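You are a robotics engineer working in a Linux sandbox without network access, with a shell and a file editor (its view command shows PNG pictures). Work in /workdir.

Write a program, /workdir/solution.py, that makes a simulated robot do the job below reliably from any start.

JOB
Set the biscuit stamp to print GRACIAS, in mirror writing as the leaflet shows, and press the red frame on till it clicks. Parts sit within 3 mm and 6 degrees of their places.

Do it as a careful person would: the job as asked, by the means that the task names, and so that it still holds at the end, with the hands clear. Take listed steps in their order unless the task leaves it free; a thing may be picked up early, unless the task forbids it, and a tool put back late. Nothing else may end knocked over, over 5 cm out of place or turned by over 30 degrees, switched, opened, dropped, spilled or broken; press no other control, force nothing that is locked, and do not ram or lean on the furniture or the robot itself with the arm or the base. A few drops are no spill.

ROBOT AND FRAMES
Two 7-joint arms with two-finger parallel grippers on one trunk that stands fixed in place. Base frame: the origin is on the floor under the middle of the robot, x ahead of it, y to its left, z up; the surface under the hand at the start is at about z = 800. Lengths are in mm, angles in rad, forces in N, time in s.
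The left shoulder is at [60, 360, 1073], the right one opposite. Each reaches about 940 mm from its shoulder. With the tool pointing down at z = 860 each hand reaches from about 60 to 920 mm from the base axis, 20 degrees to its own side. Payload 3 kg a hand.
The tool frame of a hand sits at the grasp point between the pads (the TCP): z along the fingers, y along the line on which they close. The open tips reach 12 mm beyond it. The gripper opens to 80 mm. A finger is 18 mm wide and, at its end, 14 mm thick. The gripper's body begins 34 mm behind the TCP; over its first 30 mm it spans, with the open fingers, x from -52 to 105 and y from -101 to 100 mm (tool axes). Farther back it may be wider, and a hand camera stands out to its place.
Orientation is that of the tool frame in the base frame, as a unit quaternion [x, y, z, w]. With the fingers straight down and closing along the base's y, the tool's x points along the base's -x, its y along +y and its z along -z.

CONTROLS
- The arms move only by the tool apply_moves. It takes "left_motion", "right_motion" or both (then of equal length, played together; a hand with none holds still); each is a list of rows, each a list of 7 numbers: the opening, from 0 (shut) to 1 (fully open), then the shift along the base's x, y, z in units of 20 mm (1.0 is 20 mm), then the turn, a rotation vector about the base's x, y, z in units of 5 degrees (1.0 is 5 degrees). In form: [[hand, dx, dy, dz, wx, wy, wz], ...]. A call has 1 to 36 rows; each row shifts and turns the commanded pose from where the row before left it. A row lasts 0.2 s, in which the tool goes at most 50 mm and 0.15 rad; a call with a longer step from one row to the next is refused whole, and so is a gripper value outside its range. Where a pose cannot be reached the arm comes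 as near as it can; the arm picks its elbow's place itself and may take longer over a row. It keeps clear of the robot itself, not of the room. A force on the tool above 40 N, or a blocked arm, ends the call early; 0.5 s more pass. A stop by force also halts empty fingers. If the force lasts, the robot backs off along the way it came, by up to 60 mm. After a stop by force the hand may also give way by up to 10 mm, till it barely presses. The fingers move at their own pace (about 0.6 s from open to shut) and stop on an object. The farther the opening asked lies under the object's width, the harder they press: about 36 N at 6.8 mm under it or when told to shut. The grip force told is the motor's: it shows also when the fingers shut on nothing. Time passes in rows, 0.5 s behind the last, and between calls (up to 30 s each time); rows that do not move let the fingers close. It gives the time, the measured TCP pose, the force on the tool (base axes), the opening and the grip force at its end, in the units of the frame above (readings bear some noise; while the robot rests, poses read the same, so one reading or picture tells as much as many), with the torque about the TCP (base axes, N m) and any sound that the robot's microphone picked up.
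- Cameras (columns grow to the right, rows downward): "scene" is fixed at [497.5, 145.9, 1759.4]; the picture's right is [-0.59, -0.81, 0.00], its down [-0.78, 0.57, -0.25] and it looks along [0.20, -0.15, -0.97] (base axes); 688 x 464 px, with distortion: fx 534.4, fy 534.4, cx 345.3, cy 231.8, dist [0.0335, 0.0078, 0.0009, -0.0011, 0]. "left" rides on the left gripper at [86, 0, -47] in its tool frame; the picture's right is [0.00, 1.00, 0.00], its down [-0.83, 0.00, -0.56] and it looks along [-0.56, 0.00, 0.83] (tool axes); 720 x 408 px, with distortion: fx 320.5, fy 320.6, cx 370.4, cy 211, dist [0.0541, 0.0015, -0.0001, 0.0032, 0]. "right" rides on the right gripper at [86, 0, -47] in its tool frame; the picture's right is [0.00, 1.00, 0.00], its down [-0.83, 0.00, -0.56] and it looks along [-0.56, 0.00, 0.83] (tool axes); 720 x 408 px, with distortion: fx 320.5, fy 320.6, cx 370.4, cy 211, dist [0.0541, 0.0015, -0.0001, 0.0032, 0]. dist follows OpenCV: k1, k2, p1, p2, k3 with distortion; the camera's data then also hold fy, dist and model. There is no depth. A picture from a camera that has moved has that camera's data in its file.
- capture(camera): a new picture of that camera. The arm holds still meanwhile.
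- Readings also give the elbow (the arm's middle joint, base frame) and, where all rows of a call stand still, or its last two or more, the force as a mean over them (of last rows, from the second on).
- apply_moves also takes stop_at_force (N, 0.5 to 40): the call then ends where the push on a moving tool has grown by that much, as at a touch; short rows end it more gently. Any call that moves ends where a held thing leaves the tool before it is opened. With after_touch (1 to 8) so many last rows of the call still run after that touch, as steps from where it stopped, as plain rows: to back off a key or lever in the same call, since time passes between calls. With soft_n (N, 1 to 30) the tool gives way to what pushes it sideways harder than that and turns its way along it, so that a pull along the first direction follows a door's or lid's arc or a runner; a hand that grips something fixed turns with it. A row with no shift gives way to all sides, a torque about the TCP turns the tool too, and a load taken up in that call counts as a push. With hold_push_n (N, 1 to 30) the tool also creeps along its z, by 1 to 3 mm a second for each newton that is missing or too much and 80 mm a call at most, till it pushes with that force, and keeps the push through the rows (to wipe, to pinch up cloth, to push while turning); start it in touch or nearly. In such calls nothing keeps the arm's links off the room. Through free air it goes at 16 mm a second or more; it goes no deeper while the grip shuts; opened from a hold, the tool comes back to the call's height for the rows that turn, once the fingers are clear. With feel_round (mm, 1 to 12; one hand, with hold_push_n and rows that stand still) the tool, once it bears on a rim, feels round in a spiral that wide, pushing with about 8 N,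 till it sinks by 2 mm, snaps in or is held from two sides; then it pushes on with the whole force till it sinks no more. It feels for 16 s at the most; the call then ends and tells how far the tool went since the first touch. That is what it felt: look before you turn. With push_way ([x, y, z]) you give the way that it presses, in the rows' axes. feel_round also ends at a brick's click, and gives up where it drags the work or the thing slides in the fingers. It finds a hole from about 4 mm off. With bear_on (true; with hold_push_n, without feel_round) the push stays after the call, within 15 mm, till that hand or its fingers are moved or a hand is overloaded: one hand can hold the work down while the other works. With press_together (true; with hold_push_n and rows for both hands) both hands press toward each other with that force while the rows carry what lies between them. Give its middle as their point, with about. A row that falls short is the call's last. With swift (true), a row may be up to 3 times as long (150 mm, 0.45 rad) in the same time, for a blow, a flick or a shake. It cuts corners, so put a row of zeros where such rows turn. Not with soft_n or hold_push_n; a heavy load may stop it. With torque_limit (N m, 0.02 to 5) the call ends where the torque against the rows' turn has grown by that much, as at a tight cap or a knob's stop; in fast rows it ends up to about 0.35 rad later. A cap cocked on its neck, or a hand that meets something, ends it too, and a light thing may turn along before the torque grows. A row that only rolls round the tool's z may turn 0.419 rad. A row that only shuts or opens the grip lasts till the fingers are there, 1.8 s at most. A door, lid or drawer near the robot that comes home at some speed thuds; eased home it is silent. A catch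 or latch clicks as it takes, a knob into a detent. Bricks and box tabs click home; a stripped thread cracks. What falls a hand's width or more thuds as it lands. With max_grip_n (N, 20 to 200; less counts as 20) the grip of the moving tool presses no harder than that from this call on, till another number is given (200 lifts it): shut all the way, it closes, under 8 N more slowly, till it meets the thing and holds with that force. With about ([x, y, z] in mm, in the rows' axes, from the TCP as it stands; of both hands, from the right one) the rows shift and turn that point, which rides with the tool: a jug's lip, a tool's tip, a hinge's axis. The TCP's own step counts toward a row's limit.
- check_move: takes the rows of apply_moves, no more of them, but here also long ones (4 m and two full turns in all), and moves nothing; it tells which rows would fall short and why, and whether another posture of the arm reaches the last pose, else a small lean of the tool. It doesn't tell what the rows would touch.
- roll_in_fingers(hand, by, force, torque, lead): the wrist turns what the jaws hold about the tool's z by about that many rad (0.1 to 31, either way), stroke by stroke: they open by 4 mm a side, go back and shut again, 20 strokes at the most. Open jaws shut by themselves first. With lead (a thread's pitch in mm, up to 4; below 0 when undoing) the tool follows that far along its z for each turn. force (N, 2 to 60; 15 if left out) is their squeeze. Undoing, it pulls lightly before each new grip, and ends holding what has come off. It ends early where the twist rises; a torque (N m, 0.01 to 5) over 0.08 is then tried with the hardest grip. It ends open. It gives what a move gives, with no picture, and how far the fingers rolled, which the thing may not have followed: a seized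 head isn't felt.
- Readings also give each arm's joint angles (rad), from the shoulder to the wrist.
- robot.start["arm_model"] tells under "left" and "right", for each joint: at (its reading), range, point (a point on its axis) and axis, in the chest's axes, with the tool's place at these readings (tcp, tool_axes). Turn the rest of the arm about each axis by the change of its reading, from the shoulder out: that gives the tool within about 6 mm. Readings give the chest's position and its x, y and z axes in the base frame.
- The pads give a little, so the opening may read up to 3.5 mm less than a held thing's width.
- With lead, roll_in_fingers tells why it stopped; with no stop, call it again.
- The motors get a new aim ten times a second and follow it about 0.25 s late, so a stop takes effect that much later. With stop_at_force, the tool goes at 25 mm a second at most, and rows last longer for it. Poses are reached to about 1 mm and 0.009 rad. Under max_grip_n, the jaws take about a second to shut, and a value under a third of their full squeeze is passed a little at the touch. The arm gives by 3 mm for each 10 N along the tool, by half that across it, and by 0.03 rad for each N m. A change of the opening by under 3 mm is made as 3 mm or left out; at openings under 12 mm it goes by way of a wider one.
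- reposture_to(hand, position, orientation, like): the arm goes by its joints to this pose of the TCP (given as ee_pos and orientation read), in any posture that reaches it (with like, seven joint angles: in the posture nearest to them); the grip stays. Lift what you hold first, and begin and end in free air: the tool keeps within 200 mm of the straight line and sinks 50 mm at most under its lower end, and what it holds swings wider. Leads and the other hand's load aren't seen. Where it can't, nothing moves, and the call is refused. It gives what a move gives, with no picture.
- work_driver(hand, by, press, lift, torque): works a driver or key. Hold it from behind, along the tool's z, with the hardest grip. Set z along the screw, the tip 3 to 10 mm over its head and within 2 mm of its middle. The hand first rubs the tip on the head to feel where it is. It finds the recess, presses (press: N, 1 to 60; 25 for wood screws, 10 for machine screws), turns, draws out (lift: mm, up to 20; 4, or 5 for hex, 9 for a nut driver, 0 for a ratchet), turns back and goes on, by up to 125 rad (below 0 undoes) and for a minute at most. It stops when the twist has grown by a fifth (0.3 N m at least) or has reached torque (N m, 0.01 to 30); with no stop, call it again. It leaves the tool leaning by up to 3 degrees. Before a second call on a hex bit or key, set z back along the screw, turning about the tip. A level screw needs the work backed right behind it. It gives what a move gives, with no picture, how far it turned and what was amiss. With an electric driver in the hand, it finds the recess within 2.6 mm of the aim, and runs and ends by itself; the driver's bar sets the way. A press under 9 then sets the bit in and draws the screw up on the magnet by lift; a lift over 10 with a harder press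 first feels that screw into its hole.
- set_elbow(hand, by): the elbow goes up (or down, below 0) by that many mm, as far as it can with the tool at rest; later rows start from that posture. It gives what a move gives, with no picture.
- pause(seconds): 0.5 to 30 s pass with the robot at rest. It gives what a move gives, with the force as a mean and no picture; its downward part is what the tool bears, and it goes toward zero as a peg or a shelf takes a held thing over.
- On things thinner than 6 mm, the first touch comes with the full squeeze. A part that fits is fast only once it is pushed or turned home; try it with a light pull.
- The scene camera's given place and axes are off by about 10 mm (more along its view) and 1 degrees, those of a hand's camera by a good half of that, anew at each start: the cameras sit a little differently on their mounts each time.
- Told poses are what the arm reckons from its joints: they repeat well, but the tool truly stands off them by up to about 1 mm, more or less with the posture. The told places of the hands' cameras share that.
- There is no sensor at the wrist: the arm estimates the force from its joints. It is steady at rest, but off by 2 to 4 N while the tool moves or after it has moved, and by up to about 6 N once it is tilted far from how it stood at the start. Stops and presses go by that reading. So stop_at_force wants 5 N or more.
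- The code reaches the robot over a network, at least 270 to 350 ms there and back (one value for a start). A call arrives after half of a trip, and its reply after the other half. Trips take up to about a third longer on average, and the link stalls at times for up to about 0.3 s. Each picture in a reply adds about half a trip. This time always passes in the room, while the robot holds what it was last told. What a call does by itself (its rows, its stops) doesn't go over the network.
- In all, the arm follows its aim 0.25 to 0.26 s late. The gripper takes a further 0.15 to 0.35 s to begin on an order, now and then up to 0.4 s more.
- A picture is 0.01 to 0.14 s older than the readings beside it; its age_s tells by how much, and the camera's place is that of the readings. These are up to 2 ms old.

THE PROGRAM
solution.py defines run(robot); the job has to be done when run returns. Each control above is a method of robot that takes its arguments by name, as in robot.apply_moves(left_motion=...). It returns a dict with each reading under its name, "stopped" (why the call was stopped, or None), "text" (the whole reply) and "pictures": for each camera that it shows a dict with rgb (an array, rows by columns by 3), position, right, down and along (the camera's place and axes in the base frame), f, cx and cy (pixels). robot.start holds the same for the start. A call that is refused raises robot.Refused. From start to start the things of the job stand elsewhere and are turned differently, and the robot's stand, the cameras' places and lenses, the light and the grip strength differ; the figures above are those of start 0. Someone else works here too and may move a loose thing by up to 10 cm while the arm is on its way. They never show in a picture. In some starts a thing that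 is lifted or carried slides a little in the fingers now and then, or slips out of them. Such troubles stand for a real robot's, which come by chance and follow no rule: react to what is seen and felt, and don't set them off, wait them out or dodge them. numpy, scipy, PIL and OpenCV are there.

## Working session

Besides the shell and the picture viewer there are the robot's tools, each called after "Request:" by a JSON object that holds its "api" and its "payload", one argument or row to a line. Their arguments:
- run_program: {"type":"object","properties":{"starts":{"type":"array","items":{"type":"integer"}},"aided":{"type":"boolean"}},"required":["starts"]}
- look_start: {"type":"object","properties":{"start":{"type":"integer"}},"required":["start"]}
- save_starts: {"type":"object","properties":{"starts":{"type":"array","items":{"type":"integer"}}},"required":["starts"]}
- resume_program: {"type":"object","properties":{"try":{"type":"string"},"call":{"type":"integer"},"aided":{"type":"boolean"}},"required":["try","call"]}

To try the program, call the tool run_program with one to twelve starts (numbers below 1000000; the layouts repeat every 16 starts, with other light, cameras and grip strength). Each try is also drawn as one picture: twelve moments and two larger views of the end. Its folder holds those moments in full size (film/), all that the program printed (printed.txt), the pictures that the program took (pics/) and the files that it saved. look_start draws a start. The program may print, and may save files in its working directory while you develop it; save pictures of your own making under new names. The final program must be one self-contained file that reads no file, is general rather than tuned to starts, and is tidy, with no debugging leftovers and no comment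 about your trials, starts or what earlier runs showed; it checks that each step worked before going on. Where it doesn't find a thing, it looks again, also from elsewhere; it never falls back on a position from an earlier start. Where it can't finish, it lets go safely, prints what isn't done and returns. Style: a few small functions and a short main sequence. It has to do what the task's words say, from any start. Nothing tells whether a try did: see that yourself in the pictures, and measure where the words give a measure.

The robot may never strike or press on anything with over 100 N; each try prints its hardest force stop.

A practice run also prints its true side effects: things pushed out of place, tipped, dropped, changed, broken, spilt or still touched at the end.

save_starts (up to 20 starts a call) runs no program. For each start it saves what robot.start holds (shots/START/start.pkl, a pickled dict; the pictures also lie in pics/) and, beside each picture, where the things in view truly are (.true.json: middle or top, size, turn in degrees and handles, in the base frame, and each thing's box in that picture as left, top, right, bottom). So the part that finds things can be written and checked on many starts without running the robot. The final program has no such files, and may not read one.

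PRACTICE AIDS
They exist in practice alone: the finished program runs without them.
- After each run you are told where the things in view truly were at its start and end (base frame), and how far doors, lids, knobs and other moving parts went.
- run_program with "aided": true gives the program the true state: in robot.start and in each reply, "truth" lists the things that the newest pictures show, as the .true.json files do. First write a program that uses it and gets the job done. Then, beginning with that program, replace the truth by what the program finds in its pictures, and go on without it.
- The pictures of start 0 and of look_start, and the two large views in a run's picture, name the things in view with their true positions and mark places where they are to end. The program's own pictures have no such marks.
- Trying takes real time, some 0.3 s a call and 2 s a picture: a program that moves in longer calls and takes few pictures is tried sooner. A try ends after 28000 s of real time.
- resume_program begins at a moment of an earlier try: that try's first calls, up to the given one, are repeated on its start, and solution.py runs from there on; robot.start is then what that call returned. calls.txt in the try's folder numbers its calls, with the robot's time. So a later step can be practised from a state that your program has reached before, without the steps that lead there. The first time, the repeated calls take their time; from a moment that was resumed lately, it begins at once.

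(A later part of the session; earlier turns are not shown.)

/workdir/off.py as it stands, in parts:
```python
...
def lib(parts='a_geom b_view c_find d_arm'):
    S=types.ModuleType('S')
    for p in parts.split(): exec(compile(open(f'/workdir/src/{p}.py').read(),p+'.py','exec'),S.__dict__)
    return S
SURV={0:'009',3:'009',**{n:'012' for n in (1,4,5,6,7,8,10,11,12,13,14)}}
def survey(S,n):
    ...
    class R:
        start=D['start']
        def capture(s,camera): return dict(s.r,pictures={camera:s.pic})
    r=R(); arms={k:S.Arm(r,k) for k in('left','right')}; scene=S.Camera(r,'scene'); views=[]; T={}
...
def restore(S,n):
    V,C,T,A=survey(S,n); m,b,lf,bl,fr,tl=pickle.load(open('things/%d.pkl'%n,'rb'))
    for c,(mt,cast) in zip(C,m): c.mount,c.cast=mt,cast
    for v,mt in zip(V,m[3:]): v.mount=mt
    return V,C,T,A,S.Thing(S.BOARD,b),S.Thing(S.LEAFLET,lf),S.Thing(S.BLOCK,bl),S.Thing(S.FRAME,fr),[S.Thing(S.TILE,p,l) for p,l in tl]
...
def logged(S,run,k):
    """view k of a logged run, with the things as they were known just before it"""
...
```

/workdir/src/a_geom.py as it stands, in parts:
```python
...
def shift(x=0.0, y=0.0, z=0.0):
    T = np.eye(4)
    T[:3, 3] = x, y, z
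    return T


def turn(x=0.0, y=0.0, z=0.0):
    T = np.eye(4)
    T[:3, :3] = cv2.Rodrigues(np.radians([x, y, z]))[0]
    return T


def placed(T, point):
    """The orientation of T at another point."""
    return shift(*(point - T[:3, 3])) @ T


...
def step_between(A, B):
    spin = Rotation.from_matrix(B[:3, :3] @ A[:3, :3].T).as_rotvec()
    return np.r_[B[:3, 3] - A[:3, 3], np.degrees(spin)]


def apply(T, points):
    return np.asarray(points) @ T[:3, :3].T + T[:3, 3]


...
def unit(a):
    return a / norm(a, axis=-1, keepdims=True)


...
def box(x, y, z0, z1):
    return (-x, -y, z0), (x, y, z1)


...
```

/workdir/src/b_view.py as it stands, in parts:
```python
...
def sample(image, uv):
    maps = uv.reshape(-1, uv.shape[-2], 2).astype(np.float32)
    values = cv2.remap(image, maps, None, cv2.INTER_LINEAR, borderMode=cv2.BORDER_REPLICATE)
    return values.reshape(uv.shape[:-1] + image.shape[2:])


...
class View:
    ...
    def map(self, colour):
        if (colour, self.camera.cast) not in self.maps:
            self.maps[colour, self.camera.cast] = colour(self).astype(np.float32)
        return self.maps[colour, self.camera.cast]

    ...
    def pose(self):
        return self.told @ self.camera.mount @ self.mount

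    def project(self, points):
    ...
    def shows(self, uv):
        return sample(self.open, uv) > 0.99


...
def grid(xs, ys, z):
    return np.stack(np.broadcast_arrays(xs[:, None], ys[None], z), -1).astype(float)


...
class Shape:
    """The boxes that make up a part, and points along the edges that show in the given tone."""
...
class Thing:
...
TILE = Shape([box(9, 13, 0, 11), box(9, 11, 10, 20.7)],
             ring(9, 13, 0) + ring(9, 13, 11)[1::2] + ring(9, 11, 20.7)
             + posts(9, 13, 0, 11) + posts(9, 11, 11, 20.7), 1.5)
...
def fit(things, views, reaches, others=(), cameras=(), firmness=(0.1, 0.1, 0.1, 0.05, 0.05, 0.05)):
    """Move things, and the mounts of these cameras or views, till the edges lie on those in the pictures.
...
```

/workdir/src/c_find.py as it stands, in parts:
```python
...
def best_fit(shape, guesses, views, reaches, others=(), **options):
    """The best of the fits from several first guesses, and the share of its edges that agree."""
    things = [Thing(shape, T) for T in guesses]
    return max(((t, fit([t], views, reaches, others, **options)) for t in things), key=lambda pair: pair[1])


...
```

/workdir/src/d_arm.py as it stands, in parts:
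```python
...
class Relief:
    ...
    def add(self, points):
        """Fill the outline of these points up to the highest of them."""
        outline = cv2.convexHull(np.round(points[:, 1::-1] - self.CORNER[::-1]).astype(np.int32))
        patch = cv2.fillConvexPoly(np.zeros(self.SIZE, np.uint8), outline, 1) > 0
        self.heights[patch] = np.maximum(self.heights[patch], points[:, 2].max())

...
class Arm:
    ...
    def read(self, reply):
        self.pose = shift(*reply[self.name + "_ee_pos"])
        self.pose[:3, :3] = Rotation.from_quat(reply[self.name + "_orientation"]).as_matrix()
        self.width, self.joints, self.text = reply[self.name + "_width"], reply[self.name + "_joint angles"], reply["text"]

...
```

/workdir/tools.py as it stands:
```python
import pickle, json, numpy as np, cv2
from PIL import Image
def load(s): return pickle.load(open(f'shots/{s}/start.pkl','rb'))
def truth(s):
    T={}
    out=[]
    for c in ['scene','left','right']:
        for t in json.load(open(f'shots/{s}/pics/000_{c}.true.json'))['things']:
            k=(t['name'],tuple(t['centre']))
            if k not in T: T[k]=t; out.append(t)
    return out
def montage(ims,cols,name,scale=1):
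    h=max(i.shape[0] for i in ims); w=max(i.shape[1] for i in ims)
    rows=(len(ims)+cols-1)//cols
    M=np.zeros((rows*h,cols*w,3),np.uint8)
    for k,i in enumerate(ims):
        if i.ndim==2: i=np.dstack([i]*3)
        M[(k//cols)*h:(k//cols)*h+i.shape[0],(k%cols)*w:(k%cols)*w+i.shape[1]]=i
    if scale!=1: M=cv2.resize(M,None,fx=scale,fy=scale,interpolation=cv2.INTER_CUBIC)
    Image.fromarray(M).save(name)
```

```bash
cd /workdir && cat runs/018_start1/notes.txt | cut -c1-100
```

```text
1/0 0s track G 0.74 [-0.1 0.5 -0.4 -0.4 -0.3 0.3]
1/0 0s track 342 0.89 [-0.1 0.6 0.5 0.0 0.0 0.0]
3/1 121s track G 0.72 [0.1 0.0 0.2 2.1 -0.2 -0.2]
3/1 121s track 342 0.87 [0.0 -0.0 -0.2 0.0 -0.0 -0.0]
5/1 126s   ! apply_moves stopped in row 12 (left hand): the force on the tool changed by as muc ()
5/1 126s TRY (0 0) (1 1) False [-2.4 1.2 7.5 -2.1 -1.4 0.0]
9/3 129s track G 0.73 [0.0 -0.2 -0.0 -1.9 -0.1 -0.2]
9/3 129s track 342 0.80 [-0.9 -0.0 0.0 0.0 -0.0 0.5]
11/3 136s TRY (0 0) (-1 -1) True [1.7 -1.6 1.0 0.1 -0.0 0.1]
15/5 139s track G 0.75 [-0.0 -0.0 0.1 1.9 0.1 -0.1]
15/5 139s track 342 0.79 [1.1 -2.1 0.3 -0.0 -0.0 -0.5]
17/5 145s TRY (0 0) (1 -1) True [1.9 1.8 0.8 -0.2 0.1 0.0]
21/7 148s track G 0.76 [0.0 0.1 0.0 0.3 -0.0 -0.0]
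21/7 148s track 342 0.87 [1.3 0.7 -0.3 0.0 -0.0 -0.5]
23/7 154s TRY (0 0) (-1 1) True [-1.6 -2.0 1.4 0.1 -0.2 0.0]
27/9 157s track G 0.73 [-0.0 -0.1 -0.1 -2.2 -0.0 0.1]
27/9 157s track 342 0.87 [-1.5 -2.6 0.0 0.0 -0.0 0.5]
29/9 163s   ! apply_moves stopped in row 14 (left hand): the force on the tool changed by as muc ()
29/9 163s TRY (1 1) (1 1) False [-2.7 2.9 8.3 -0.1 -0.1 0.1]
33/11 166s track G 0.76 [0.0 -0.1 0.2 1.9 0.1 -0.1]
33/11 166s track 342 0.88 [-0.8 0.2 0.3 -0.0 -0.0 0.6]
35/11 172s TRY (1 1) (-1 -1) True [1.2 -0.5 1.0 0.3 0.3 -0.0]
39/13 175s track G 0.75 [-0.1 0.0 -0.0 0.2 0.3 0.2]
39/13 175s track 342 0.89 [0.6 -1.1 -0.5 0.0 -0.0 -0.2]
41/13 181s TRY (1 1) (1 -1) True [1.3 2.6 1.2 -0.2 0.1 0.1]
45/15 184s track G 0.76 [-0.0 0.0 0.0 0.1 0.1 0.2]
45/15 184s track 342 0.86 [0.7 1.7 0.3 -0.0 -0.0 -0.2]
47/15 190s TRY (1 1) (-1 1) True [-3.1 -0.8 1.9 0.1 0.1 -0.3]
51/17 193s track G 0.75 [0.1 -0.0 0.1 0.0 -0.2 -0.2]
51/17 193s track 342 0.88 [-2.0 -2.0 -0.2 0.0 0.0 1.1]
53/17 199s TRY (-1 1) (1 1) True [-3.2 0.6 1.3 0.1 0.0 0.2]
57/19 202s track G 0.74 [0.1 -0.3 -0.0 -2.1 -0.4 -0.2]
57/19 202s track 342 0.76 [-1.8 0.0 0.2 -0.0 -0.0 0.9]
59/19 208s TRY (-1 1) (-1 -1) True [0.7 -3.0 1.6 0.2 -0.2 -0.1]
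63/21 211s track G 0.73 [-0.1 0.1 -0.3 -0.5 0.1 0.1]
63/21 211s track 342 0.78 [0.7 -3.2 -0.1 -0.0 0.0 -0.3]
65/21 217s TRY (-1 1) (1 -1) True [0.8 0.6 1.3 0.0 -0.2 -0.0]
69/23 220s track G 0.73 [-0.1 -0.1 0.1 0.0 0.3 0.3]
69/23 220s track 342 0.79 [0.5 0.0 0.0 0.0 -0.0 -0.3]
71/23 227s TRY (-1 1) (-1 1) True [-2.8 -3.3 0.6 -0.1 0.3 -0.0]
75/25 230s track G 0.74 [0.1 0.2 0.0 2.1 -0.1 -0.2]
75/25 230s track 342 0.78 [-1.9 -3.7 0.1 -0.0 -0.0 0.9]
77/25 236s TRY (-0.70 -0.70) (1 1) True [-1.2 1.3 1.3 -0.4 -0.2 0.1]
81/27 239s track G 0.75 [-0.1 -0.2 0.0 -1.8 -0.0 0.0]
81/27 239s track 342 0.87 [-0.4 -0.0 -0.1 0.0 -0.0 0.3]
83/27 245s TRY (-0.70 -0.70) (-1 -1) True [2.7 -2.5 0.6 -0.0 0.1 -0.1]
87/29 248s track G 0.74 [0.0 0.0 -0.2 -0.4 -0.0 -0.2]
87/29 248s track 342 0.81 [1.6 -2.8 -0.1 -0.0 -0.0 -0.8]
89/29 254s   ! apply_moves stopped in row 14 (left hand): the force on the tool changed by as muc ()
89/29 254s TRY (-0.70 -0.70) (1 -1) False [2.1 1.2 7.8 -0.0 -0.2 -0.2]
93/31 257s track G 0.74 [-0.1 0.0 -0.1 -0.1 -0.0 -0.0]
93/31 257s track 342 0.86 [1.0 -0.0 0.1 0.0 -0.0 -0.6]
95/31 263s TRY (-0.70 -0.70) (-1 1) True [-1.3 -2.4 1.2 -0.1 -0.2 -0.0]
```

Request:
{"api": "look_start", "payload": {
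  "start": 10
}}

```text
clock: 0.0
left_ee_pos: [596.2, 187.0, 1075.1]
left_orientation: [0.0, 1.0, 0.0, 0.0]
left_force: [0.0, 0.0, 0.0]
left_moment: [0.0, 0.0, 0.0]
left_width: 79.9
left_grip_force: 0.0
left_joint angles: [0.216, 0.045, 0.098, 2.004, -0.005, 1.094, 0.316]
left_elbow: [151.9, 331.8, 1385.0]
right_ee_pos: [487.3, -328.2, 1098.7]
right_orientation: [0.0, 1.0, 0.0, 0.0]
right_force: [0.0, 0.0, 0.0]
right_moment: [0.0, 0.0, 0.0]
right_width: 79.9
right_grip_force: 0.0
right_joint angles: [-0.017, -0.384, 0.084, 2.4, 0.035, 1.126, 0.045]
right_elbow: [18.3, -352.0, 1396.9]
chest position: [-0.0, -0.1, 1072.9]
chest axes: [[1.0, 0.0, 0.0], [0.0, 1.0, 0.0], [0.0, 0.0, 1.0]]
pictures: runs/019_start10/pics/000_scene.png, runs/019_start10/pics/000_right.png, runs/019_start10/pics/000_left.png
```

```bash
cd /workdir
cat > t7.py <<'E'
from off import *
S=lib('a_geom b_view c_find d_arm e_plan')
for n in SURV:
    m,b,lf,bl,fr,tl=pickle.load(open('things/%d.pkl'%n,'rb'))
    print(n,'block in board',S.step_between(np.eye(4),S.inv(b)@bl),'base',bl[:3,3],'frame',S.step_between(np.eye(4),S.inv(b)@fr))
E
python3 t7.py
```

```text
0 block in board [ -0.32  60.06  38.66  -0.04  -0.12 179.99] base [766.04 -18.26 850.85] frame [-190.3  -169.12   -6.08   -9.64  -18.83  124.64]
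3 block in board [  -0.17   60.15   38.75   -0.04    0.08 -180.  ] base [720.04 -70.43 850.39] frame [  75.05 -157.86   -4.99   -0.54  -28.37  175.93]
1 block in board [-0.16 60.05 38.62 -0.05 -0.03  0.01] base [529.81  69.96 850.21] frame [  69.26 -176.92   -4.28    5.78   -2.36   41.16]
4 block in board [-0.06 60.6  38.27 -0.12 -0.04 -0.05] base [719.32 -19.3  850.85] frame [ 10.04 -96.72  -0.17  -0.36  -0.25 118.54]
5 block in board [   0.12   60.69   38.35   -0.13   -0.39 -179.99] base [ 719.88 -119.49  850.57] frame [  59.38 -181.73  -11.87    0.24    0.11    3.83]
6 block in board [-0.15 60.15 38.68 -0.08 -0.02  0.04] base [529.62  69.8  850.75] frame [ 127.23 -167.86  -12.3    -0.03   -0.7   177.55]
7 block in board [-0.09 60.48 38.46 -0.13 -0.02 -0.01] base [629.98  69.48 850.24] frame [ -82.27 -175.01   -3.12    3.58   -5.23  103.31]
8 block in board [  0.17  60.23  38.56   0.08   0.18 179.98] base [ 719.74 -119.6   850.18] frame [-109.4  -171.96   -4.52    7.69   -1.73   25.1 ]
10 block in board [ -11.66 -160.82   37.04    4.86   -3.7    73.32] base [ 499.31 -107.84  848.63] frame [ 131.31 -139.95   -0.28    4.85   -9.91  132.06]
11 block in board [  34.62 -138.21   38.85   -0.45   -0.1     7.62] base [727.91 105.08 850.49] frame [ -0.21 -60.2   -0.22  -0.2   -0.12  -0.03]
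12 block in board [ -8.08  64.22  38.48  -0.05   0.16 165.79] base [525.84  61.83 851.57] frame [  72.   -169.88   -3.03    3.34   -6.64  120.75]
13 block in board [  18.17 -173.7    26.48    0.14    0.59  179.81] base [813.16  37.85 838.15] frame [ 232.33 -167.22  -12.98    0.21   -0.66  176.45]
14 block in board [  20.86 -135.92   39.07   -0.44   -0.02   11.8 ] base [623.82 -41.04 851.52] frame [ 231.01 -154.88   -4.39   11.71    9.12   91.71]
```

View /workdir/runs/019_start10/pics/000_scene.png

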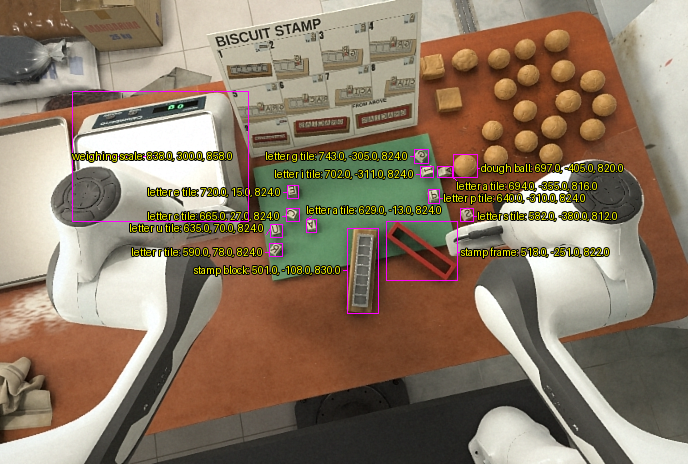

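```bash
cd /workdir
cat > t8.py <<'E'
from off import *
import off
from multiprocessing import Pool
S=lib('a_geom b_view c_find d_arm e_plan'); cv2.setNumThreads(0)
ring,posts=S.ring,S.posts
tops=ring(81,17.5,0)+[e for i in range(-3,4) for e in ring(9.5,13.5,0,22*i)]
floors=[e for i in range(-3,4) for e in ring(9.5,13.5,-9,22*i)]
walls=[((-81,-17.5,-13),(81,-13.5,0)),((-81,13.5,-13),(81,17.5,0)),((-81,-17.5,-13),(-75.5,17.5,0)),((75.5,-17.5,-13),(81,17.5,0))]+[((22*i+9.5,-17.5,-13),(22*i+12.5,17.5,0)) for i in range(-3,3)]
wood=[S.box(95,28,-39,-12)]
M={'old':S.BLOCK,
   'base':S.Shape(wood+walls,tops+ring(81,17.5,-12)+posts(81,17.5,-12,0),2),
   'floor':S.Shape(wood+walls,tops+floors+ring(81,17.5,-12)+posts(81,17.5,-12,0),2)}
cases=[]
for run in ('015_start0','015_start1'):
    for l in open(f'runs/{run}/notes.txt'):
        if 'track 342' in l: cases.append((run,int(l.split()[0].split('/')[1])))
def one(c):
    v,arm,things,fx=logged(S,*c); tr=[t for t in v.truth if t['name']=='stamp block']
    T0=things[0].pose
    if tr: T0=S.placed(T0,np.r_[tr[0]['centre'][:2],850.7])
    out='%s %2d'%(c[0][-1],c[1])
    for name,sh in M.items():
        res=[]
        for dx in (0,-1.5,1.5,-3,3):
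            t=S.Thing(sh,T0@S.shift(dx)); q=S.fit([t],[v],(6,4,3,2,2),things[1:]+fx,firmness=(0.1,0.1,3,8,8,0.05))
            res.append((q,S.apply(S.inv(T0),t.place)))
        q,d=max(res,key=lambda r:r[0]); q2=max([r[0] for r in res if abs(r[1][0]-d[0])>1]+[0])
        out+=' | %.2f (%.2f) %5.1f %4.1f %4.1f'%(q,q2,*d)
    return out
for r in Pool(2).map(one,cases): print(r)
E
export OMP_NUM_THREADS=1 OPENBLAS_NUM_THREADS=1; time python3 t8.py
```

```text
0 12 | 0.79 (0.60)   0.1 -0.3 -0.0 | 0.83 (0.58)   0.3 -0.3  0.1 | 0.71 (0.52)   0.2 -0.3 -0.1
0 13 | 0.84 (0.76)   0.6 -0.1 -0.3 | 0.85 (0.75)   0.8 -0.1 -0.2 | 0.83 (0.66)   0.7 -0.1 -0.2
0 15 | 0.80 (0.76)  -0.2 -0.1  0.0 | 0.84 (0.00)   0.3 -0.1  0.1 | 0.82 (0.74)   0.2 -0.1  0.1
0 17 | 0.87 (0.00)  -0.0 -0.1  0.0 | 0.87 (0.00)   0.2 -0.1  0.1 | 0.85 (0.70)   0.2 -0.1  0.1
0 19 | 0.90 (0.74)   0.1 -0.2 -0.1 | 0.90 (0.71)  -0.1 -0.2 -0.1 | 0.85 (0.68)   0.5 -0.2  0.1
0 21 | 0.84 (0.64)   0.1  0.3  0.5 | 0.85 (0.66)   0.0  0.3  0.5 | 0.76 (0.59)   0.1  0.2  0.4
0 22 | 0.72 (0.63)   0.2 -0.1  0.3 | 0.80 (0.65)   0.0 -0.1  0.2 | 0.73 (0.54)   0.1 -0.2  0.1
0 24 | 0.78 (0.77)   0.3  0.1  0.4 | 0.81 (0.79)   3.1  0.1  0.1 | 0.76 (0.74)   0.2  0.1  0.2
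0 39 | 0.82 (0.69)   0.4 -0.0  0.3 | 0.85 (0.72)   0.5 -0.0  0.4 | 0.80 (0.70)   0.5 -0.0  0.4
0 40 | 0.78 (0.70)  -0.8 -0.2 -0.7 | 0.72 (0.70)   0.5 -0.2 -0.5 | 0.71 (0.69)   0.5 -0.2 -0.5
0 42 | 0.90 (0.84)   0.8 -0.1  0.3 | 0.90 (0.76)   0.9 -0.1  0.4 | 0.81 (0.69)   0.9 -0.1  0.4
1 12 | 0.90 (0.76)   0.3  0.4 -0.1 | 0.93 (0.77)   0.3  0.4 -0.1 | 0.83 (0.68)   0.4  0.4 -0.3
1 13 | 0.85 (0.76)   0.5  0.2 -0.3 | 0.89 (0.77)   0.5  0.2 -0.3 | 0.83 (0.66)   0.5  0.2 -0.4
1 15 | 0.88 (0.78)   0.6  0.3 -0.1 | 0.92 (0.77)   0.6  0.3 -0.1 | 0.87 (0.65)   0.6  0.3 -0.3
1 17 | 0.86 (0.75)   0.4  0.4 -0.0 | 0.89 (0.76)   0.4  0.4 -0.0 | 0.85 (0.65)   0.4  0.3 -0.1
1 19 | 0.87 (0.75)   0.3  0.3 -0.1 | 0.89 (0.77)   0.3  0.3 -0.1 | 0.80 (0.66)   0.4  0.3 -0.2
1 21 | 0.90 (0.79)   0.4  0.2 -0.1 | 0.93 (0.79)   0.4  0.2 -0.1 | 0.83 (0.64)   0.4  0.2 -0.3
1 23 | 0.85 (0.76)   0.6  0.2 -0.3 | 0.87 (0.76)   0.6  0.3 -0.3 | 0.80 (0.64)   0.7  0.2 -0.4
1 36 | 0.91 (0.75)   0.4  0.1  0.1 | 0.95 (0.78)   0.4  0.1  0.1 | 0.83 (0.66)   0.4  0.1 -0.0
1 37 | 0.86 (0.76)   0.4  0.2 -0.0 | 0.90 (0.77)   0.4  0.2 -0.1 | 0.83 (0.65)   0.4  0.2 -0.1
1 39 | 0.86 (0.74)   0.2  0.2  0.1 | 0.89 (0.75)   0.2  0.2  0.1 | 0.84 (0.67)   0.2  0.2 -0.0
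1 41 | 0.85 (0.77)   1.0  0.3 -0.0 | 0.89 (0.80)   1.0  0.3 -0.0 | 0.80 (0.70)   1.0  0.2 -0.0
1 43 | 0.85 (0.77)   0.6  0.2  0.1 | 0.89 (0.79)   0.6  0.2  0.1 | 0.84 (0.67)   0.6  0.2  0.2
1 45 | 0.77 (0.77)  -2.5  0.2  0.0 | 0.79 (0.78)   0.4  0.2  0.1 | 0.77 (0.63)  -0.2  0.2 -0.3
1 46 | 0.85 (0.72)  -0.1  0.3 -0.1 | 0.89 (0.76)  -0.1  0.3 -0.1 | 0.78 (0.58)  -0.1  0.2 -0.2
1 48 | 0.76 (0.72)  -2.9  0.3  0.1 | 0.78 (0.73)  -2.8  0.3  0.1 | 0.76 (0.67)  -0.2  0.3  0.3
1 50 | 0.81 (0.78)  -3.5  0.5 -0.2 | 0.81 (0.79)   2.6  0.5 -0.0 | 0.80 (0.65)  -0.5  0.5 -0.3
1 51 | 0.81 (0.72)  -0.5  0.2 -0.3 | 0.86 (0.72)  -0.5  0.2 -0.3 | 0.74 (0.60)  -0.5  0.1 -0.3
1 53 | 0.80 (0.71)  -0.5  0.1 -0.4 | 0.83 (0.72)  -0.5  0.1 -0.4 | 0.74 (0.58)  -0.5  0.1 -0.1
1 55 | 0.78 (0.77)  -3.2  0.4 -0.5 | 0.79 (0.79)  -0.1  0.4 -0.2 | 0.76 (0.67)  -0.2  0.4 -0.4
1 57 | 0.80 (0.76)   0.1  0.5 -0.2 | 0.82 (0.77)   0.1  0.5 -0.3 | 0.76 (0.66)   0.6  0.5  0.0
1 58 | 0.77 (0.71)  -0.0  0.2 -0.2 | 0.82 (0.72)   0.2  0.2 -0.2 | 0.79 (0.58)  -0.1  0.2 -0.3
1 60 | 0.83 (0.71)   0.5  0.2 -0.1 | 0.86 (0.72)   0.4  0.2 -0.1 | 0.77 (0.56)   0.5  0.2 -0.0
1 62 | 0.80 (0.73)   0.2  0.4 -0.2 | 0.82 (0.74)   0.2  0.4 -0.2 | 0.80 (0.64)   0.1  0.4 -0.2
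1 64 | 0.81 (0.77)   0.4  0.6 -0.3 | 0.85 (0.77)   0.4  0.6 -0.3 | 0.81 (0.73)   0.4  0.6 -0.3
1 65 | 0.75 (0.70)   0.6  0.3  0.1 | 0.78 (0.69)   0.6  0.3  0.1 | 0.76 (0.69)   0.5  0.3  0.1
1 67 | 0.85 (0.76)   0.4  0.2 -0.0 | 0.88 (0.77)   0.4  0.2 -0.0 | 0.82 (0.73)   0.4  0.3 -0.1
1 71 | 0.79 (0.66)  -0.3  0.5 -0.1 | 0.77 (0.66)  -0.3  0.5 -0.2 | 0.71 (0.60)  -0.3  0.5 -0.3
1 72 | 0.70 (0.60)   0.7  0.5 -0.1 | 0.73 (0.56)  -0.0  0.3 -0.3 | 0.70 (0.61)  -0.1  0.3 -0.4
1 74 | 0.69 (0.69)  -4.7  0.3  0.0 | 0.68 (0.64)  -0.1  0.3 -0.2 | 0.65 (0.59)  -0.2  0.3 -0.2
1 76 | 0.77 (0.69)   0.7  0.3 -0.1 | 0.81 (0.70)   0.7  0.3 -0.1 | 0.77 (0.71)   0.7  0.3 -0.1
1 77 | 0.73 (0.72)  -2.6  0.1 -0.5 | 0.79 (0.76)   0.3  0.1 -0.6 | 0.80 (0.74)   0.3  0.1 -0.6
1 79 | 0.77 (0.73)   0.1  0.3 -0.1 | 0.80 (0.73)   0.1  0.3 -0.1 | 0.80 (0.75)   0.1  0.3 -0.2
1 81 | 0.83 (0.00)  -0.7  0.2 -0.4 | 0.83 (0.00)  -0.8  0.2 -0.5 | 0.83 (0.00)  -0.8  0.2 -0.5
1 82 | 0.59 (0.58)  -1.4 -0.2 -0.4 | 0.70 (0.64)   3.2 -0.2 -0.6 | 0.70 (0.64)   3.2 -0.2 -0.6
real	0m9.264s
user	0m15.418s
sys	0m0.303s
```

```bash
cd /workdir && cat > t7.py <<'E'
from off import *
S=lib('a_geom b_view c_find d_arm e_plan')
ring,posts=S.ring,S.posts
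def walls(xo,yo,xi,yi,z0,z1): return [((-xo,-yo,z0),(xo,-yi,z1)),((-xo,yi,z0),(xo,yo,z1)),((-xo,-yo,z0),(-xi,yo,z1)),((xi,-yo,z0),(xo,yo,z1))]
bx=walls(85.5,22,77,12,16.5,19.5)+walls(85.5,22,82,18.5,0,17)
M={'old':S.FRAME,
 'a':S.Shape(bx,ring(85.5,22,0.3)+ring(85.4,21.9,19.2)+ring(77,12,19.3)+ring(77,12,16.6)+posts(85.4,21.9,0,19.5),1.5),
 'w':S.Shape(bx,ring(85.5,22,0.3)+ring(85.4,21.9,19.2)+ring(77,12,19.3)+ring(77,12,16.6)+posts(85.4,21.9,0,19.5),1.5,lambda v:150*v.warmth)}
v0,arm0,th0,fx=logged(S,'015_start1',81); H=arm0.hold
for run,k in [('015_start1',81),('015_start1',82),('016_start1',1),('016_start1',3),('016_start1',16),('017_start1',1),('017_start1',4)]:
    v,arm,things,fx=logged(S,run,k); out='%s %2d'%(run,k)
    for name,sh in M.items():
        res=[]
        for dx,p in [(0,0),(2,0),(-2,0),(0,3),(0,-3)]:
            t=S.Thing(sh,arm.pose@S.shift(dx)@S.turn(y=p)@H); q=S.fit([t],[v],(12,8,6,4,3,2,2),[],firmness=(1,)*6)
            res.append((q,S.step_between(H,S.inv(arm.pose)@t.pose)))
        q,d=max(res,key=lambda r:r[0])
        out+=' | %.2f %s'%(q,' '.join('%4.1f'%x for x in d))
    print(out)
# profile across edges
v=v0
for name,P in (('outer',lambda s:(60,s,19.5)),('outer-',lambda s:(60,-s,19.5)),('outer0',lambda s:(15,s,19.5)),('outer0-',lambda s:(15,-s,19.5))):
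    ss=np.arange(10,24,.25); pts=np.array([[np.add(P(s),(d,0,0)) for s in ss] for d in np.arange(-3,3,.3)])
    W=arm0.pose@H
    c=S.sample(v.image,v.project(S.apply(W,pts))).mean(0)
    g=np.linalg.norm(np.diff(c,axis=0),axis=1); pk=[i for i in range(1,len(g)-1) if g[i]>g[i-1] and g[i]>=g[i+1] and g[i]>3]
    print(name,[(ss[i]+.125,round(float(g[i]))) for i in pk])
ss=np.arange(74,88,.125); pts=np.array([[(s,d,19.5) for s in ss] for d in np.arange(-8,8,.5)])
c=S.sample(v.image,v.project(S.apply(W,pts))).mean(0); g=np.linalg.norm(np.diff(c,axis=0),axis=1)
print([(ss[i]+.06,round(float(g[i]))) for i in range(1,len(g)-1) if g[i]>g[i-1] and g[i]>=g[i+1] and g[i]>3])
E
python3 t7.py | sed 's/np.float64//g'
```

```text
015_start1 81 | 0.74 -0.1 -0.0 -1.0  1.6 -0.3  0.0 | 0.68 -0.3 -0.3 -2.7  1.3 -1.0  0.4 | 0.52 -1.2 -0.2 -1.7  2.2  0.5 -0.2
015_start1 82 | 0.66  0.0 -0.1 -0.4  2.4  0.2 -0.1 | 0.71 -0.0 -0.1 -2.7  0.1 -0.6  0.2 | 0.76  0.0 -0.1 -3.0  0.5 -0.5  0.1Traceback (most recent call last):
  File "/workdir/t7.py", line 11, in <module>
    v,arm,things,fx=logged(S,run,k); out='%s %2d'%(run,k)
                    ~~~~~~^^^^^^^^^
  File "/workdir/off.py", line 52, in logged
    arm=S.Arm(R(),l['cam']); arm.camera.mount,arm.camera.cast=st['cams'][l['cam']]; arm.read(l['r']); arm.width,arm.hold,i=st['arms'][l['cam']]
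  File "d_arm.py", line 72, in __init__
KeyError: 'left'
```

```bash
cd /workdir && python3 - <<'E'
p='off.py'; s=open(p).read()
s=s.replace("""        start=D['start']
        def capture(s,camera): return dict(l['r']""","""        start=D['start'] if 'left' in D['start'].get('pictures',{}) else pickle.load(open('shots/%s/start.pkl'%run.split('start')[1],'rb'))
        def capture(s,camera): return dict(l['r']""")
open(p,'w').write(s)
E
python3 t7.py | sed 's/np.float64//g'
```

```text
015_start1 81 | 0.74 -0.1 -0.0 -1.0  1.6 -0.3  0.0 | 0.68 -0.3 -0.3 -2.7  1.3 -1.0  0.4 | 0.52 -1.2 -0.2 -1.7  2.2  0.5 -0.2
015_start1 82 | 0.66  0.0 -0.1 -0.4  2.4  0.2 -0.1 | 0.71 -0.0 -0.1 -2.7  0.1 -0.6  0.2 | 0.76  0.0 -0.1 -3.0  0.5 -0.5  0.1
016_start1  1 | 0.72 -0.1  0.1 -0.5 -1.7 -0.1  0.3 | 0.64  0.5 -0.0 -1.2 -1.5  0.6  0.5 | 0.56  1.4 -0.1 -2.8  0.6 -1.2 -0.2
016_start1  3 | 0.64  0.6 -0.2 -0.3 -0.8  2.2  0.4 | 0.72  0.5 -0.4 -3.1  1.2  1.1  0.2 | 0.50  0.0 -0.2 -3.2  0.9  0.7  0.1
016_start1 16 | 0.74  0.2  0.6 -0.6 -3.6  0.8  0.1 | 0.74 -0.0 -0.2 -2.5  1.3 -0.1  0.2 | 0.54 -0.6 -0.2 -2.2  1.9  0.2  0.0
017_start1  1 | 0.80 -0.1 -0.0 -0.7  1.6 -0.0 -0.0 | 0.63 -0.5 -0.8 -1.0  1.0 -0.8  0.4 | 0.53 -0.6  0.3 -2.0  0.4 -1.0 -0.2
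017_start1  4 | 0.66  0.0 -0.1 -0.3  1.0  0.3  0.1 | 0.72  0.1  0.1 -3.3 -0.0 -0.5 -0.1 | 0.51 -0.5 -0.2 -2.1  0.1  2.0  0.4
outer [((10.625), 5), ((11.375), 42), ((12.375), 19), ((13.375), 5), ((22.125), 35)]
outer- [((10.875), 4), ((11.875), 25), ((12.875), 15), ((13.375), 10), ((22.625), 37)]
outer0 [((11.875), 13), ((12.625), 53), ((16.125), 3), ((18.125), 4), ((19.375), 3), ((20.125), 4), ((20.625), 5), ((22.125), 31)]
outer0- [((11.875), 31), ((12.875), 44), ((20.375), 3), ((22.375), 27)]
[((75.81), 3), ((76.81), 14), ((77.06), 12), ((77.31), 18), ((85.435), 23)]
```

```bash
cd /workdir && cat > t8.py <<'E'
from off import *
import off, copy, itertools
from multiprocessing import Pool
S=lib('a_geom b_view c_find d_arm e_plan'); cv2.setNumThreads(0)
ring,posts=S.ring,S.posts
def tile(b,top=21,fl=11):
    return S.Shape(S.TILE.boxes, ring(9-b,13-b,b)+ring(9,13-b,fl-b)[1::2]+ring(9-b,11-b,top-b)+posts(9-b,13-b/2,b,fl-b)+posts(9-b,11-b/2,fl,top-b),1.5)
M={'old':S.TILE,'b2':tile(.2),'b35':tile(.35),'b35h':tile(.35,20.7)}
cases=[]
for run in ('015_start0','015_start1','013_start0','013_start1'):
    for l in open(f'runs/{run}/notes.txt'):
        if 'MATE' in l and (run<'015' or 1):
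            k=int(l.split()[0].split('/')[1]); z=float(l.split('[')[1].split()[2]); cases.append((run,k,z))
def one(c):
    v,arm,things,fx=logged(S,*c[:2]); v2,arm2,_,_=logged(S,c[0],c[1]+1)
    tr=[t for t in v.truth if t['name']=='stamp block']
    floor=850.7-(9 if c[2]<4 else 0)
    out='%s %2d %4.1f'%(c[0][2::7],c[1],c[2]); inner=copy.copy(v); inner.told=arm.eye; zs=[]
    for name,sh in M.items():
        G=[S.shift(x,0,z)@S.turn(y=p)@arm.hold for x,z,p in itertools.product((-2,0,2),(-2,0,2),(0,))]
        t,q=S.best_fit(sh,G,[inner],(8,6,4,3,2,2),firmness=(.1,.1,.1,6,.2,6))
        z=(arm2.pose@t.pose)[2,3]-floor; zs.append(z)
        out+=' | %.2f z%5.1f p%5.1f'%(q,z,S.step_between(arm.hold,t.pose)[4])
    return out,zs
R=Pool(2).map(one,[c for i,c in enumerate(cases) if c[0]>'015' or i%3==0])
for r in R: print(r[0])
print(np.mean([r[1] for r in R],0),np.std([r[1] for r in R],0))
E
export OMP_NUM_THREADS=1 OPENBLAS_NUM_THREADS=1; time python3 t8.py
```

```text
50 13 12.0 | 0.61 z -0.1 p  2.9 | 0.54 z  0.7 p  0.2 | 0.43 z  4.7 p -1.1 | 0.00 z  4.0 p  0.0
50 15 11.6 | 0.65 z  0.5 p  2.5 | 0.57 z  4.5 p -8.0 | 0.42 z  1.7 p  2.0 | 0.00 z  4.6 p  0.0
50 17  1.6 | 0.69 z  0.5 p  2.0 | 0.56 z  3.4 p -5.0 | 0.42 z  3.5 p  1.3 | 0.00 z  4.0 p  0.0
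50 22  0.3 | 0.72 z -0.3 p  0.8 | 0.63 z  1.4 p -0.2 | 0.60 z  4.7 p  1.6 | 0.00 z  1.1 p  0.0
50 40  1.8 | 0.54 z  1.5 p  1.1 | 0.61 z  1.4 p -3.8 | 0.50 z  3.4 p -2.9 | 0.00 z  2.8 p  0.0
51 13  9.0 | 0.74 z -1.2 p  0.1 | 0.69 z -0.5 p -2.6 | 0.51 z -5.8 p  2.5 | 0.00 z  0.6 p  0.0
51 15  9.0 | 0.72 z -0.8 p -0.0 | 0.67 z -0.2 p -0.5 | 0.49 z -5.4 p  2.2 | 0.00 z  0.8 p  0.0
51 17  8.2 | 0.73 z -1.5 p  0.0 | 0.68 z -0.9 p -2.7 | 0.51 z -1.0 p -1.2 | 0.00 z  0.1 p  0.0
51 19  9.3 | 0.74 z -0.3 p -2.4 | 0.66 z  0.3 p -2.9 | 0.51 z  1.5 p -0.1 | 0.00 z  1.2 p  0.0
51 21  9.3 | 0.74 z -0.5 p -0.1 | 0.66 z  0.2 p -2.8 | 0.51 z  1.5 p -2.8 | 0.00 z  1.1 p  0.0
51 23  9.0 | 0.73 z -1.0 p  0.0 | 0.66 z -0.4 p -0.4 | 0.53 z -0.8 p -1.4 | 0.00 z  0.6 p  0.0
51 37  8.6 | 0.75 z -1.2 p  0.1 | 0.65 z -0.6 p -2.5 | 0.49 z -0.8 p -1.1 | 0.00 z  0.5 p  0.0
51 39  8.5 | 0.75 z -1.2 p -2.6 | 0.67 z -0.8 p -0.2 | 0.51 z -1.2 p -1.4 | 0.00 z  0.2 p  0.0
51 41  0.4 | 0.74 z -0.2 p  2.2 | 0.65 z  0.5 p -0.5 | 0.50 z -0.8 p -0.1 | 0.00 z  1.7 p  0.0
51 46  0.7 | 0.71 z -0.1 p  0.7 | 0.67 z  0.4 p  0.2 | 0.56 z -2.5 p  0.8 | 0.00 z  1.9 p  0.0
51 51  8.3 | 0.75 z -1.8 p  0.3 | 0.69 z -0.9 p -0.0 | 0.56 z -0.7 p -1.1 | 0.00 z  0.2 p  0.0
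51 53  0.4 | 0.76 z -0.7 p  0.1 | 0.70 z  0.1 p -0.3 | 0.58 z  0.3 p -1.3 | 0.00 z  0.9 p  0.0
51 58  9.8 | 0.64 z  1.0 p -2.5 | 0.50 z  2.3 p -7.9 | 0.55 z -2.0 p  2.3 | 0.00 z  2.6 p  0.0
51 60  0.9 | 0.64 z  1.1 p -2.3 | 0.50 z  1.7 p  4.4 | 0.54 z -1.7 p  2.6 | 0.00 z  2.5 p  0.0
51 65 -0.2 | 0.70 z -0.9 p -0.5 | 0.65 z  3.1 p -1.0 | 0.55 z -9.2 p  9.0 | 0.00 z  1.2 p  0.0
51 72  0.8 | 0.74 z -0.5 p  0.2 | 0.69 z  0.4 p -0.4 | 0.55 z  9.5 p -4.3 | 0.00 z  1.1 p  0.0
51 77  1.0 | 0.69 z -0.5 p -1.6 | 0.59 z  0.1 p -2.0 | 0.48 z -3.1 p  5.1 | 0.00 z  1.4 p  0.0
30 17 11.0 | 0.65 z  1.3 p -0.0 | 0.50 z -1.2 p  7.7 | 0.45 z  4.2 p  0.2 | 0.00 z  3.4 p  0.0
30 23  9.4 | 0.63 z -0.5 p  0.0 | 0.53 z  1.3 p -3.5 | 0.49 z  1.0 p  0.3 | 0.00 z  1.8 p  0.0
30 41 11.1 | 0.65 z  0.8 p  0.0 | 0.58 z  1.0 p -0.5 | 0.49 z  0.6 p -1.2 | 0.00 z  3.3 p  0.0
30 47 16.2 | 0.56 z  5.6 p -2.0 | 0.52 z  4.4 p  1.8 | 0.45 z  7.3 p -2.2 | 0.00 z  7.3 p  0.0
31 20  9.7 | 0.76 z  0.3 p  0.5 | 0.69 z  0.7 p -0.0 | 0.60 z -0.2 p -1.4 | 0.00 z  2.3 p  0.0
31 26 10.2 | 0.75 z  0.5 p -0.0 | 0.69 z  0.9 p -0.5 | 0.60 z  2.2 p -0.4 | 0.00 z  2.6 p  0.0
31 44  9.5 | 0.74 z -0.3 p  0.4 | 0.70 z  0.1 p -0.1 | 0.63 z -0.5 p -1.4 | 0.00 z  1.5 p  0.0
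31 50 10.0 | 0.73 z  0.1 p  0.0 | 0.66 z  0.6 p -0.5 | 0.60 z  1.6 p -0.6 | 0.00 z  2.0 p  0.0
[-0.01  0.8   0.4   1.98] [1.33 1.46 3.72 1.55]
real	0m4.327s
user	0m6.380s
sys	0m0.487s
```

```bash
cd /workdir && cat > t7.py <<'E'
from off import *
import copy,itertools
S=lib('a_geom b_view c_find d_arm e_plan')
ring,posts=S.ring,S.posts
def walls(xo,yo,xi,yi,z0,z1): return [((-xo,-yo,z0),(xo,-yi,z1)),((-xo,yi,z0),(xo,yo,z1)),((-xo,-yo,z0),(-xi,yo,z1)),((xi,-yo,z0),(xo,yo,z1))]
def fr(yo,yw,top,low,both=True):
    return S.Shape(walls(85.5,yo,77,yw,low,top)+walls(85.5,yo,82.5,19.5,0,top),ring(85.5,yo,0)+ring(85.5,yo,top)+ring(77,yw,top)+(ring(77,yw,low) if both else [])+posts(85.5,yo,0,top),2)
M={'a':fr(22.3,12.3,19.5,16.7),'b':fr(22.3,12.5,19.5,16),'c':fr(22.3,12.4,19.5,16.7,False)}
v0,arm0,th0,fx=logged(S,'015_start1',81); H=arm0.hold
for run,k in [('015_start1',81),('015_start1',82),('016_start1',1),('016_start1',3),('016_start1',16),('017_start1',0),('017_start1',1),('017_start1',4)]:
    v,arm,things,fx=logged(S,run,k); out='%s %2d'%(run,k); inner=copy.copy(v); inner.told=arm.eye
    for name,sh in M.items():
        G=[S.shift(x,0,z)@S.turn(y=p)@H for x,z,p in itertools.product((-3,0,3),(-2,0,2),(-3,0,3))]
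        t,q=S.best_fit(sh,G,[inner],(8,6,4,3,2,2),firmness=(.3,.3,.3,12,.3,12))
        out+=' | %.2f %s'%(q,' '.join('%4.1f'%x for x in S.step_between(H,t.pose)))
    print(out)
E
time python3 t7.py; python3 - <<'E'
import sys; sys.path.insert(0,'/workdir')
from off import *
import os; os.chdir('/workdir')
for n in range(16):
    T={t['name']:t for t in truth(n)} if isinstance(truth(n),list) else truth(n)
    print(n,[(k,T[k].get('yaw')) for k in T if k in('stamp block','small green board','stamp leaflet')])
E
```

```text
015_start1 81 | 0.67 -0.3  0.3 -0.5  0.1 -0.4 -0.0 | 0.68 -0.4  0.2 -0.7 -0.0 -0.5  0.1 | 0.56 -0.5  0.1 -1.2 -0.0 -0.9  0.1
015_start1 82 | 0.48 -0.9  0.1 -1.3 -0.0 -1.6 -0.1 | 0.74 -0.3  0.2 -0.6 -0.0 -0.4  0.1 | 0.56 -0.5  0.1 -1.2 -0.0 -0.9  0.1
016_start1  1 | 0.56  3.3 -0.3  0.5 -0.0 -0.5  0.1 | 0.71 -0.5  0.1 -0.9 -0.0 -0.9  0.1 | 0.59 -0.6  0.1 -1.3 -0.0 -1.1  0.1
016_start1  3 | 0.56  0.1  0.0 -2.0  0.0  0.9  0.1 | 0.62  0.1  0.1 -1.1  0.0  1.2  0.0 | 0.54  0.0  0.1 -1.4 -0.0  0.9  0.0
016_start1 16 | 0.66  0.1  0.2 -1.2  0.0 -0.4  0.1 | 0.64  0.4  0.1 -1.1  0.0  0.9 -0.0 | 0.66  0.2 -0.4  0.4 -0.0  0.3  0.1
017_start1  0 | 0.64 -0.2  0.4 -0.4  0.1 -0.2 -0.1 | 0.71  0.1  0.2 -0.8  0.0 -0.6  0.1 | 0.68  0.0 -0.4  0.6 -0.0 -0.3  0.1
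017_start1  1 | 0.56  3.3 -0.4  0.4 -0.0 -0.4  0.2 | 0.69 -0.4  0.1 -1.0 -0.0 -0.7  0.1 | 0.67 -0.2  0.4 -0.2  0.1 -0.1 -0.1
017_start1  4 | 0.50 -0.8  0.2 -2.0  0.0 -1.6  0.1 | 0.52 -0.6  0.2 -1.4 -0.0 -1.1  0.0 | 0.64 -0.1  0.3  0.3  0.1  0.3 -0.0
0 [('stamp block', -89.0)]
1 [('stamp block', 90.0)]
2 [('stamp block', -90.0), ('small green board', -90.0)]
3 [('stamp block', -90.0), ('small green board', -90.0)]
4 [('stamp block', -90.0), ('small green board', -90.0)]
5 [('stamp block', -90.0), ('small green board', -90.0)]
6 [('stamp block', 90.0), ('stamp leaflet', 90.0)]
7 [('stamp block', 90.0), ('stamp leaflet', 89.0)]
8 [('stamp block', -90.0), ('small green board', -90.0)]
9 [('stamp block', -90.0)]
10 [('stamp block', 163.0)]
11 [('stamp block', -82.0)]
12 [('stamp block', 76.0), ('small green board', 90.0)]
13 [('stamp block', -90.0), ('stamp leaflet', 90.0)]
14 [('stamp block', 102.0)]
15 [('stamp block', -91.0), ('small green board', -91.0)]
real	0m8.318s
user	0m8.259s
sys	0m0.143s
```

```bash
cd /workdir && rm -f v/a.png && cat > t7.py <<'E'
from off import *
S=lib('a_geom b_view c_find d_arm e_plan')
ims=[]
for n in (0,14):
    V,C,T,A,b,lf,bl,fr,tl=restore(S,n)
    y=[t for t in T if t['name']=='stamp block'][0]['yaw']
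    P=bl.pose if abs((np.degrees(np.arctan2(bl.pose[1,0],bl.pose[0,0]))-y+180)%360-180)<90 else bl.pose@S.turn(z=180)
    # unwrap faces in the true frame: top, -y side, +y side
    rows=[]
    for name,G,nrm in (('top',S.grid(np.arange(-100,100,.25),np.arange(32,-32,-.25),-12),(0,0,1)),
                   ('-y',S.grid(np.arange(-100,100,.25),np.arange(-8,-43,-.25),-28)[...,[0,2,1]],(0,-1,0)),
                   ('+y',S.grid(np.arange(-100,100,.25),np.arange(-8,-43,-.25),28)[...,[0,2,1]],(0,1,0))):
        W=S.apply(P,G); best=max(V[1:],key=lambda v:(S.unit(v.pose[:3,3]-P[:3,3])@(P[:3,:3]@nrm))/np.linalg.norm(v.pose[:3,3]-P[:3,3])*v.shows(v.project(W)).mean()**4)
        rows.append(S.sample(best.image,best.project(W)).transpose(1,0,2))
    ims.append(np.concatenate(rows))
top=np.concatenate(ims,1)
V,C,T,A,b,lf,bl,fr,tl=restore(S,0)
G=S.apply(lf.pose,S.grid(np.arange(-210,210,420/1600),np.arange(163,-163,-420/1600),0))
D=pickle.load(open('runs/003_start0/log.pkl','rb'))
best=max(V,key=lambda v:v.shows(v.project(G[::20,::20])).mean()**3*(S.unit(v.pose[:3,3]-lf.place)@lf.pose[:3,2])*v.focal[0]/np.linalg.norm(v.pose[:3,3]-lf.place))
L=S.sample(best.image,best.project(G)).transpose(1,0,2)
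cv2.imwrite('v/a.png',np.concatenate([top,L])[...,::-1].clip(0,255))
E
python3 t7.py
```

```text
[ WARN:0@2.076] global loadsave.cpp:1063 imwrite_ Unsupported depth image for selected encoder is fallbacked to CV_8U.
```

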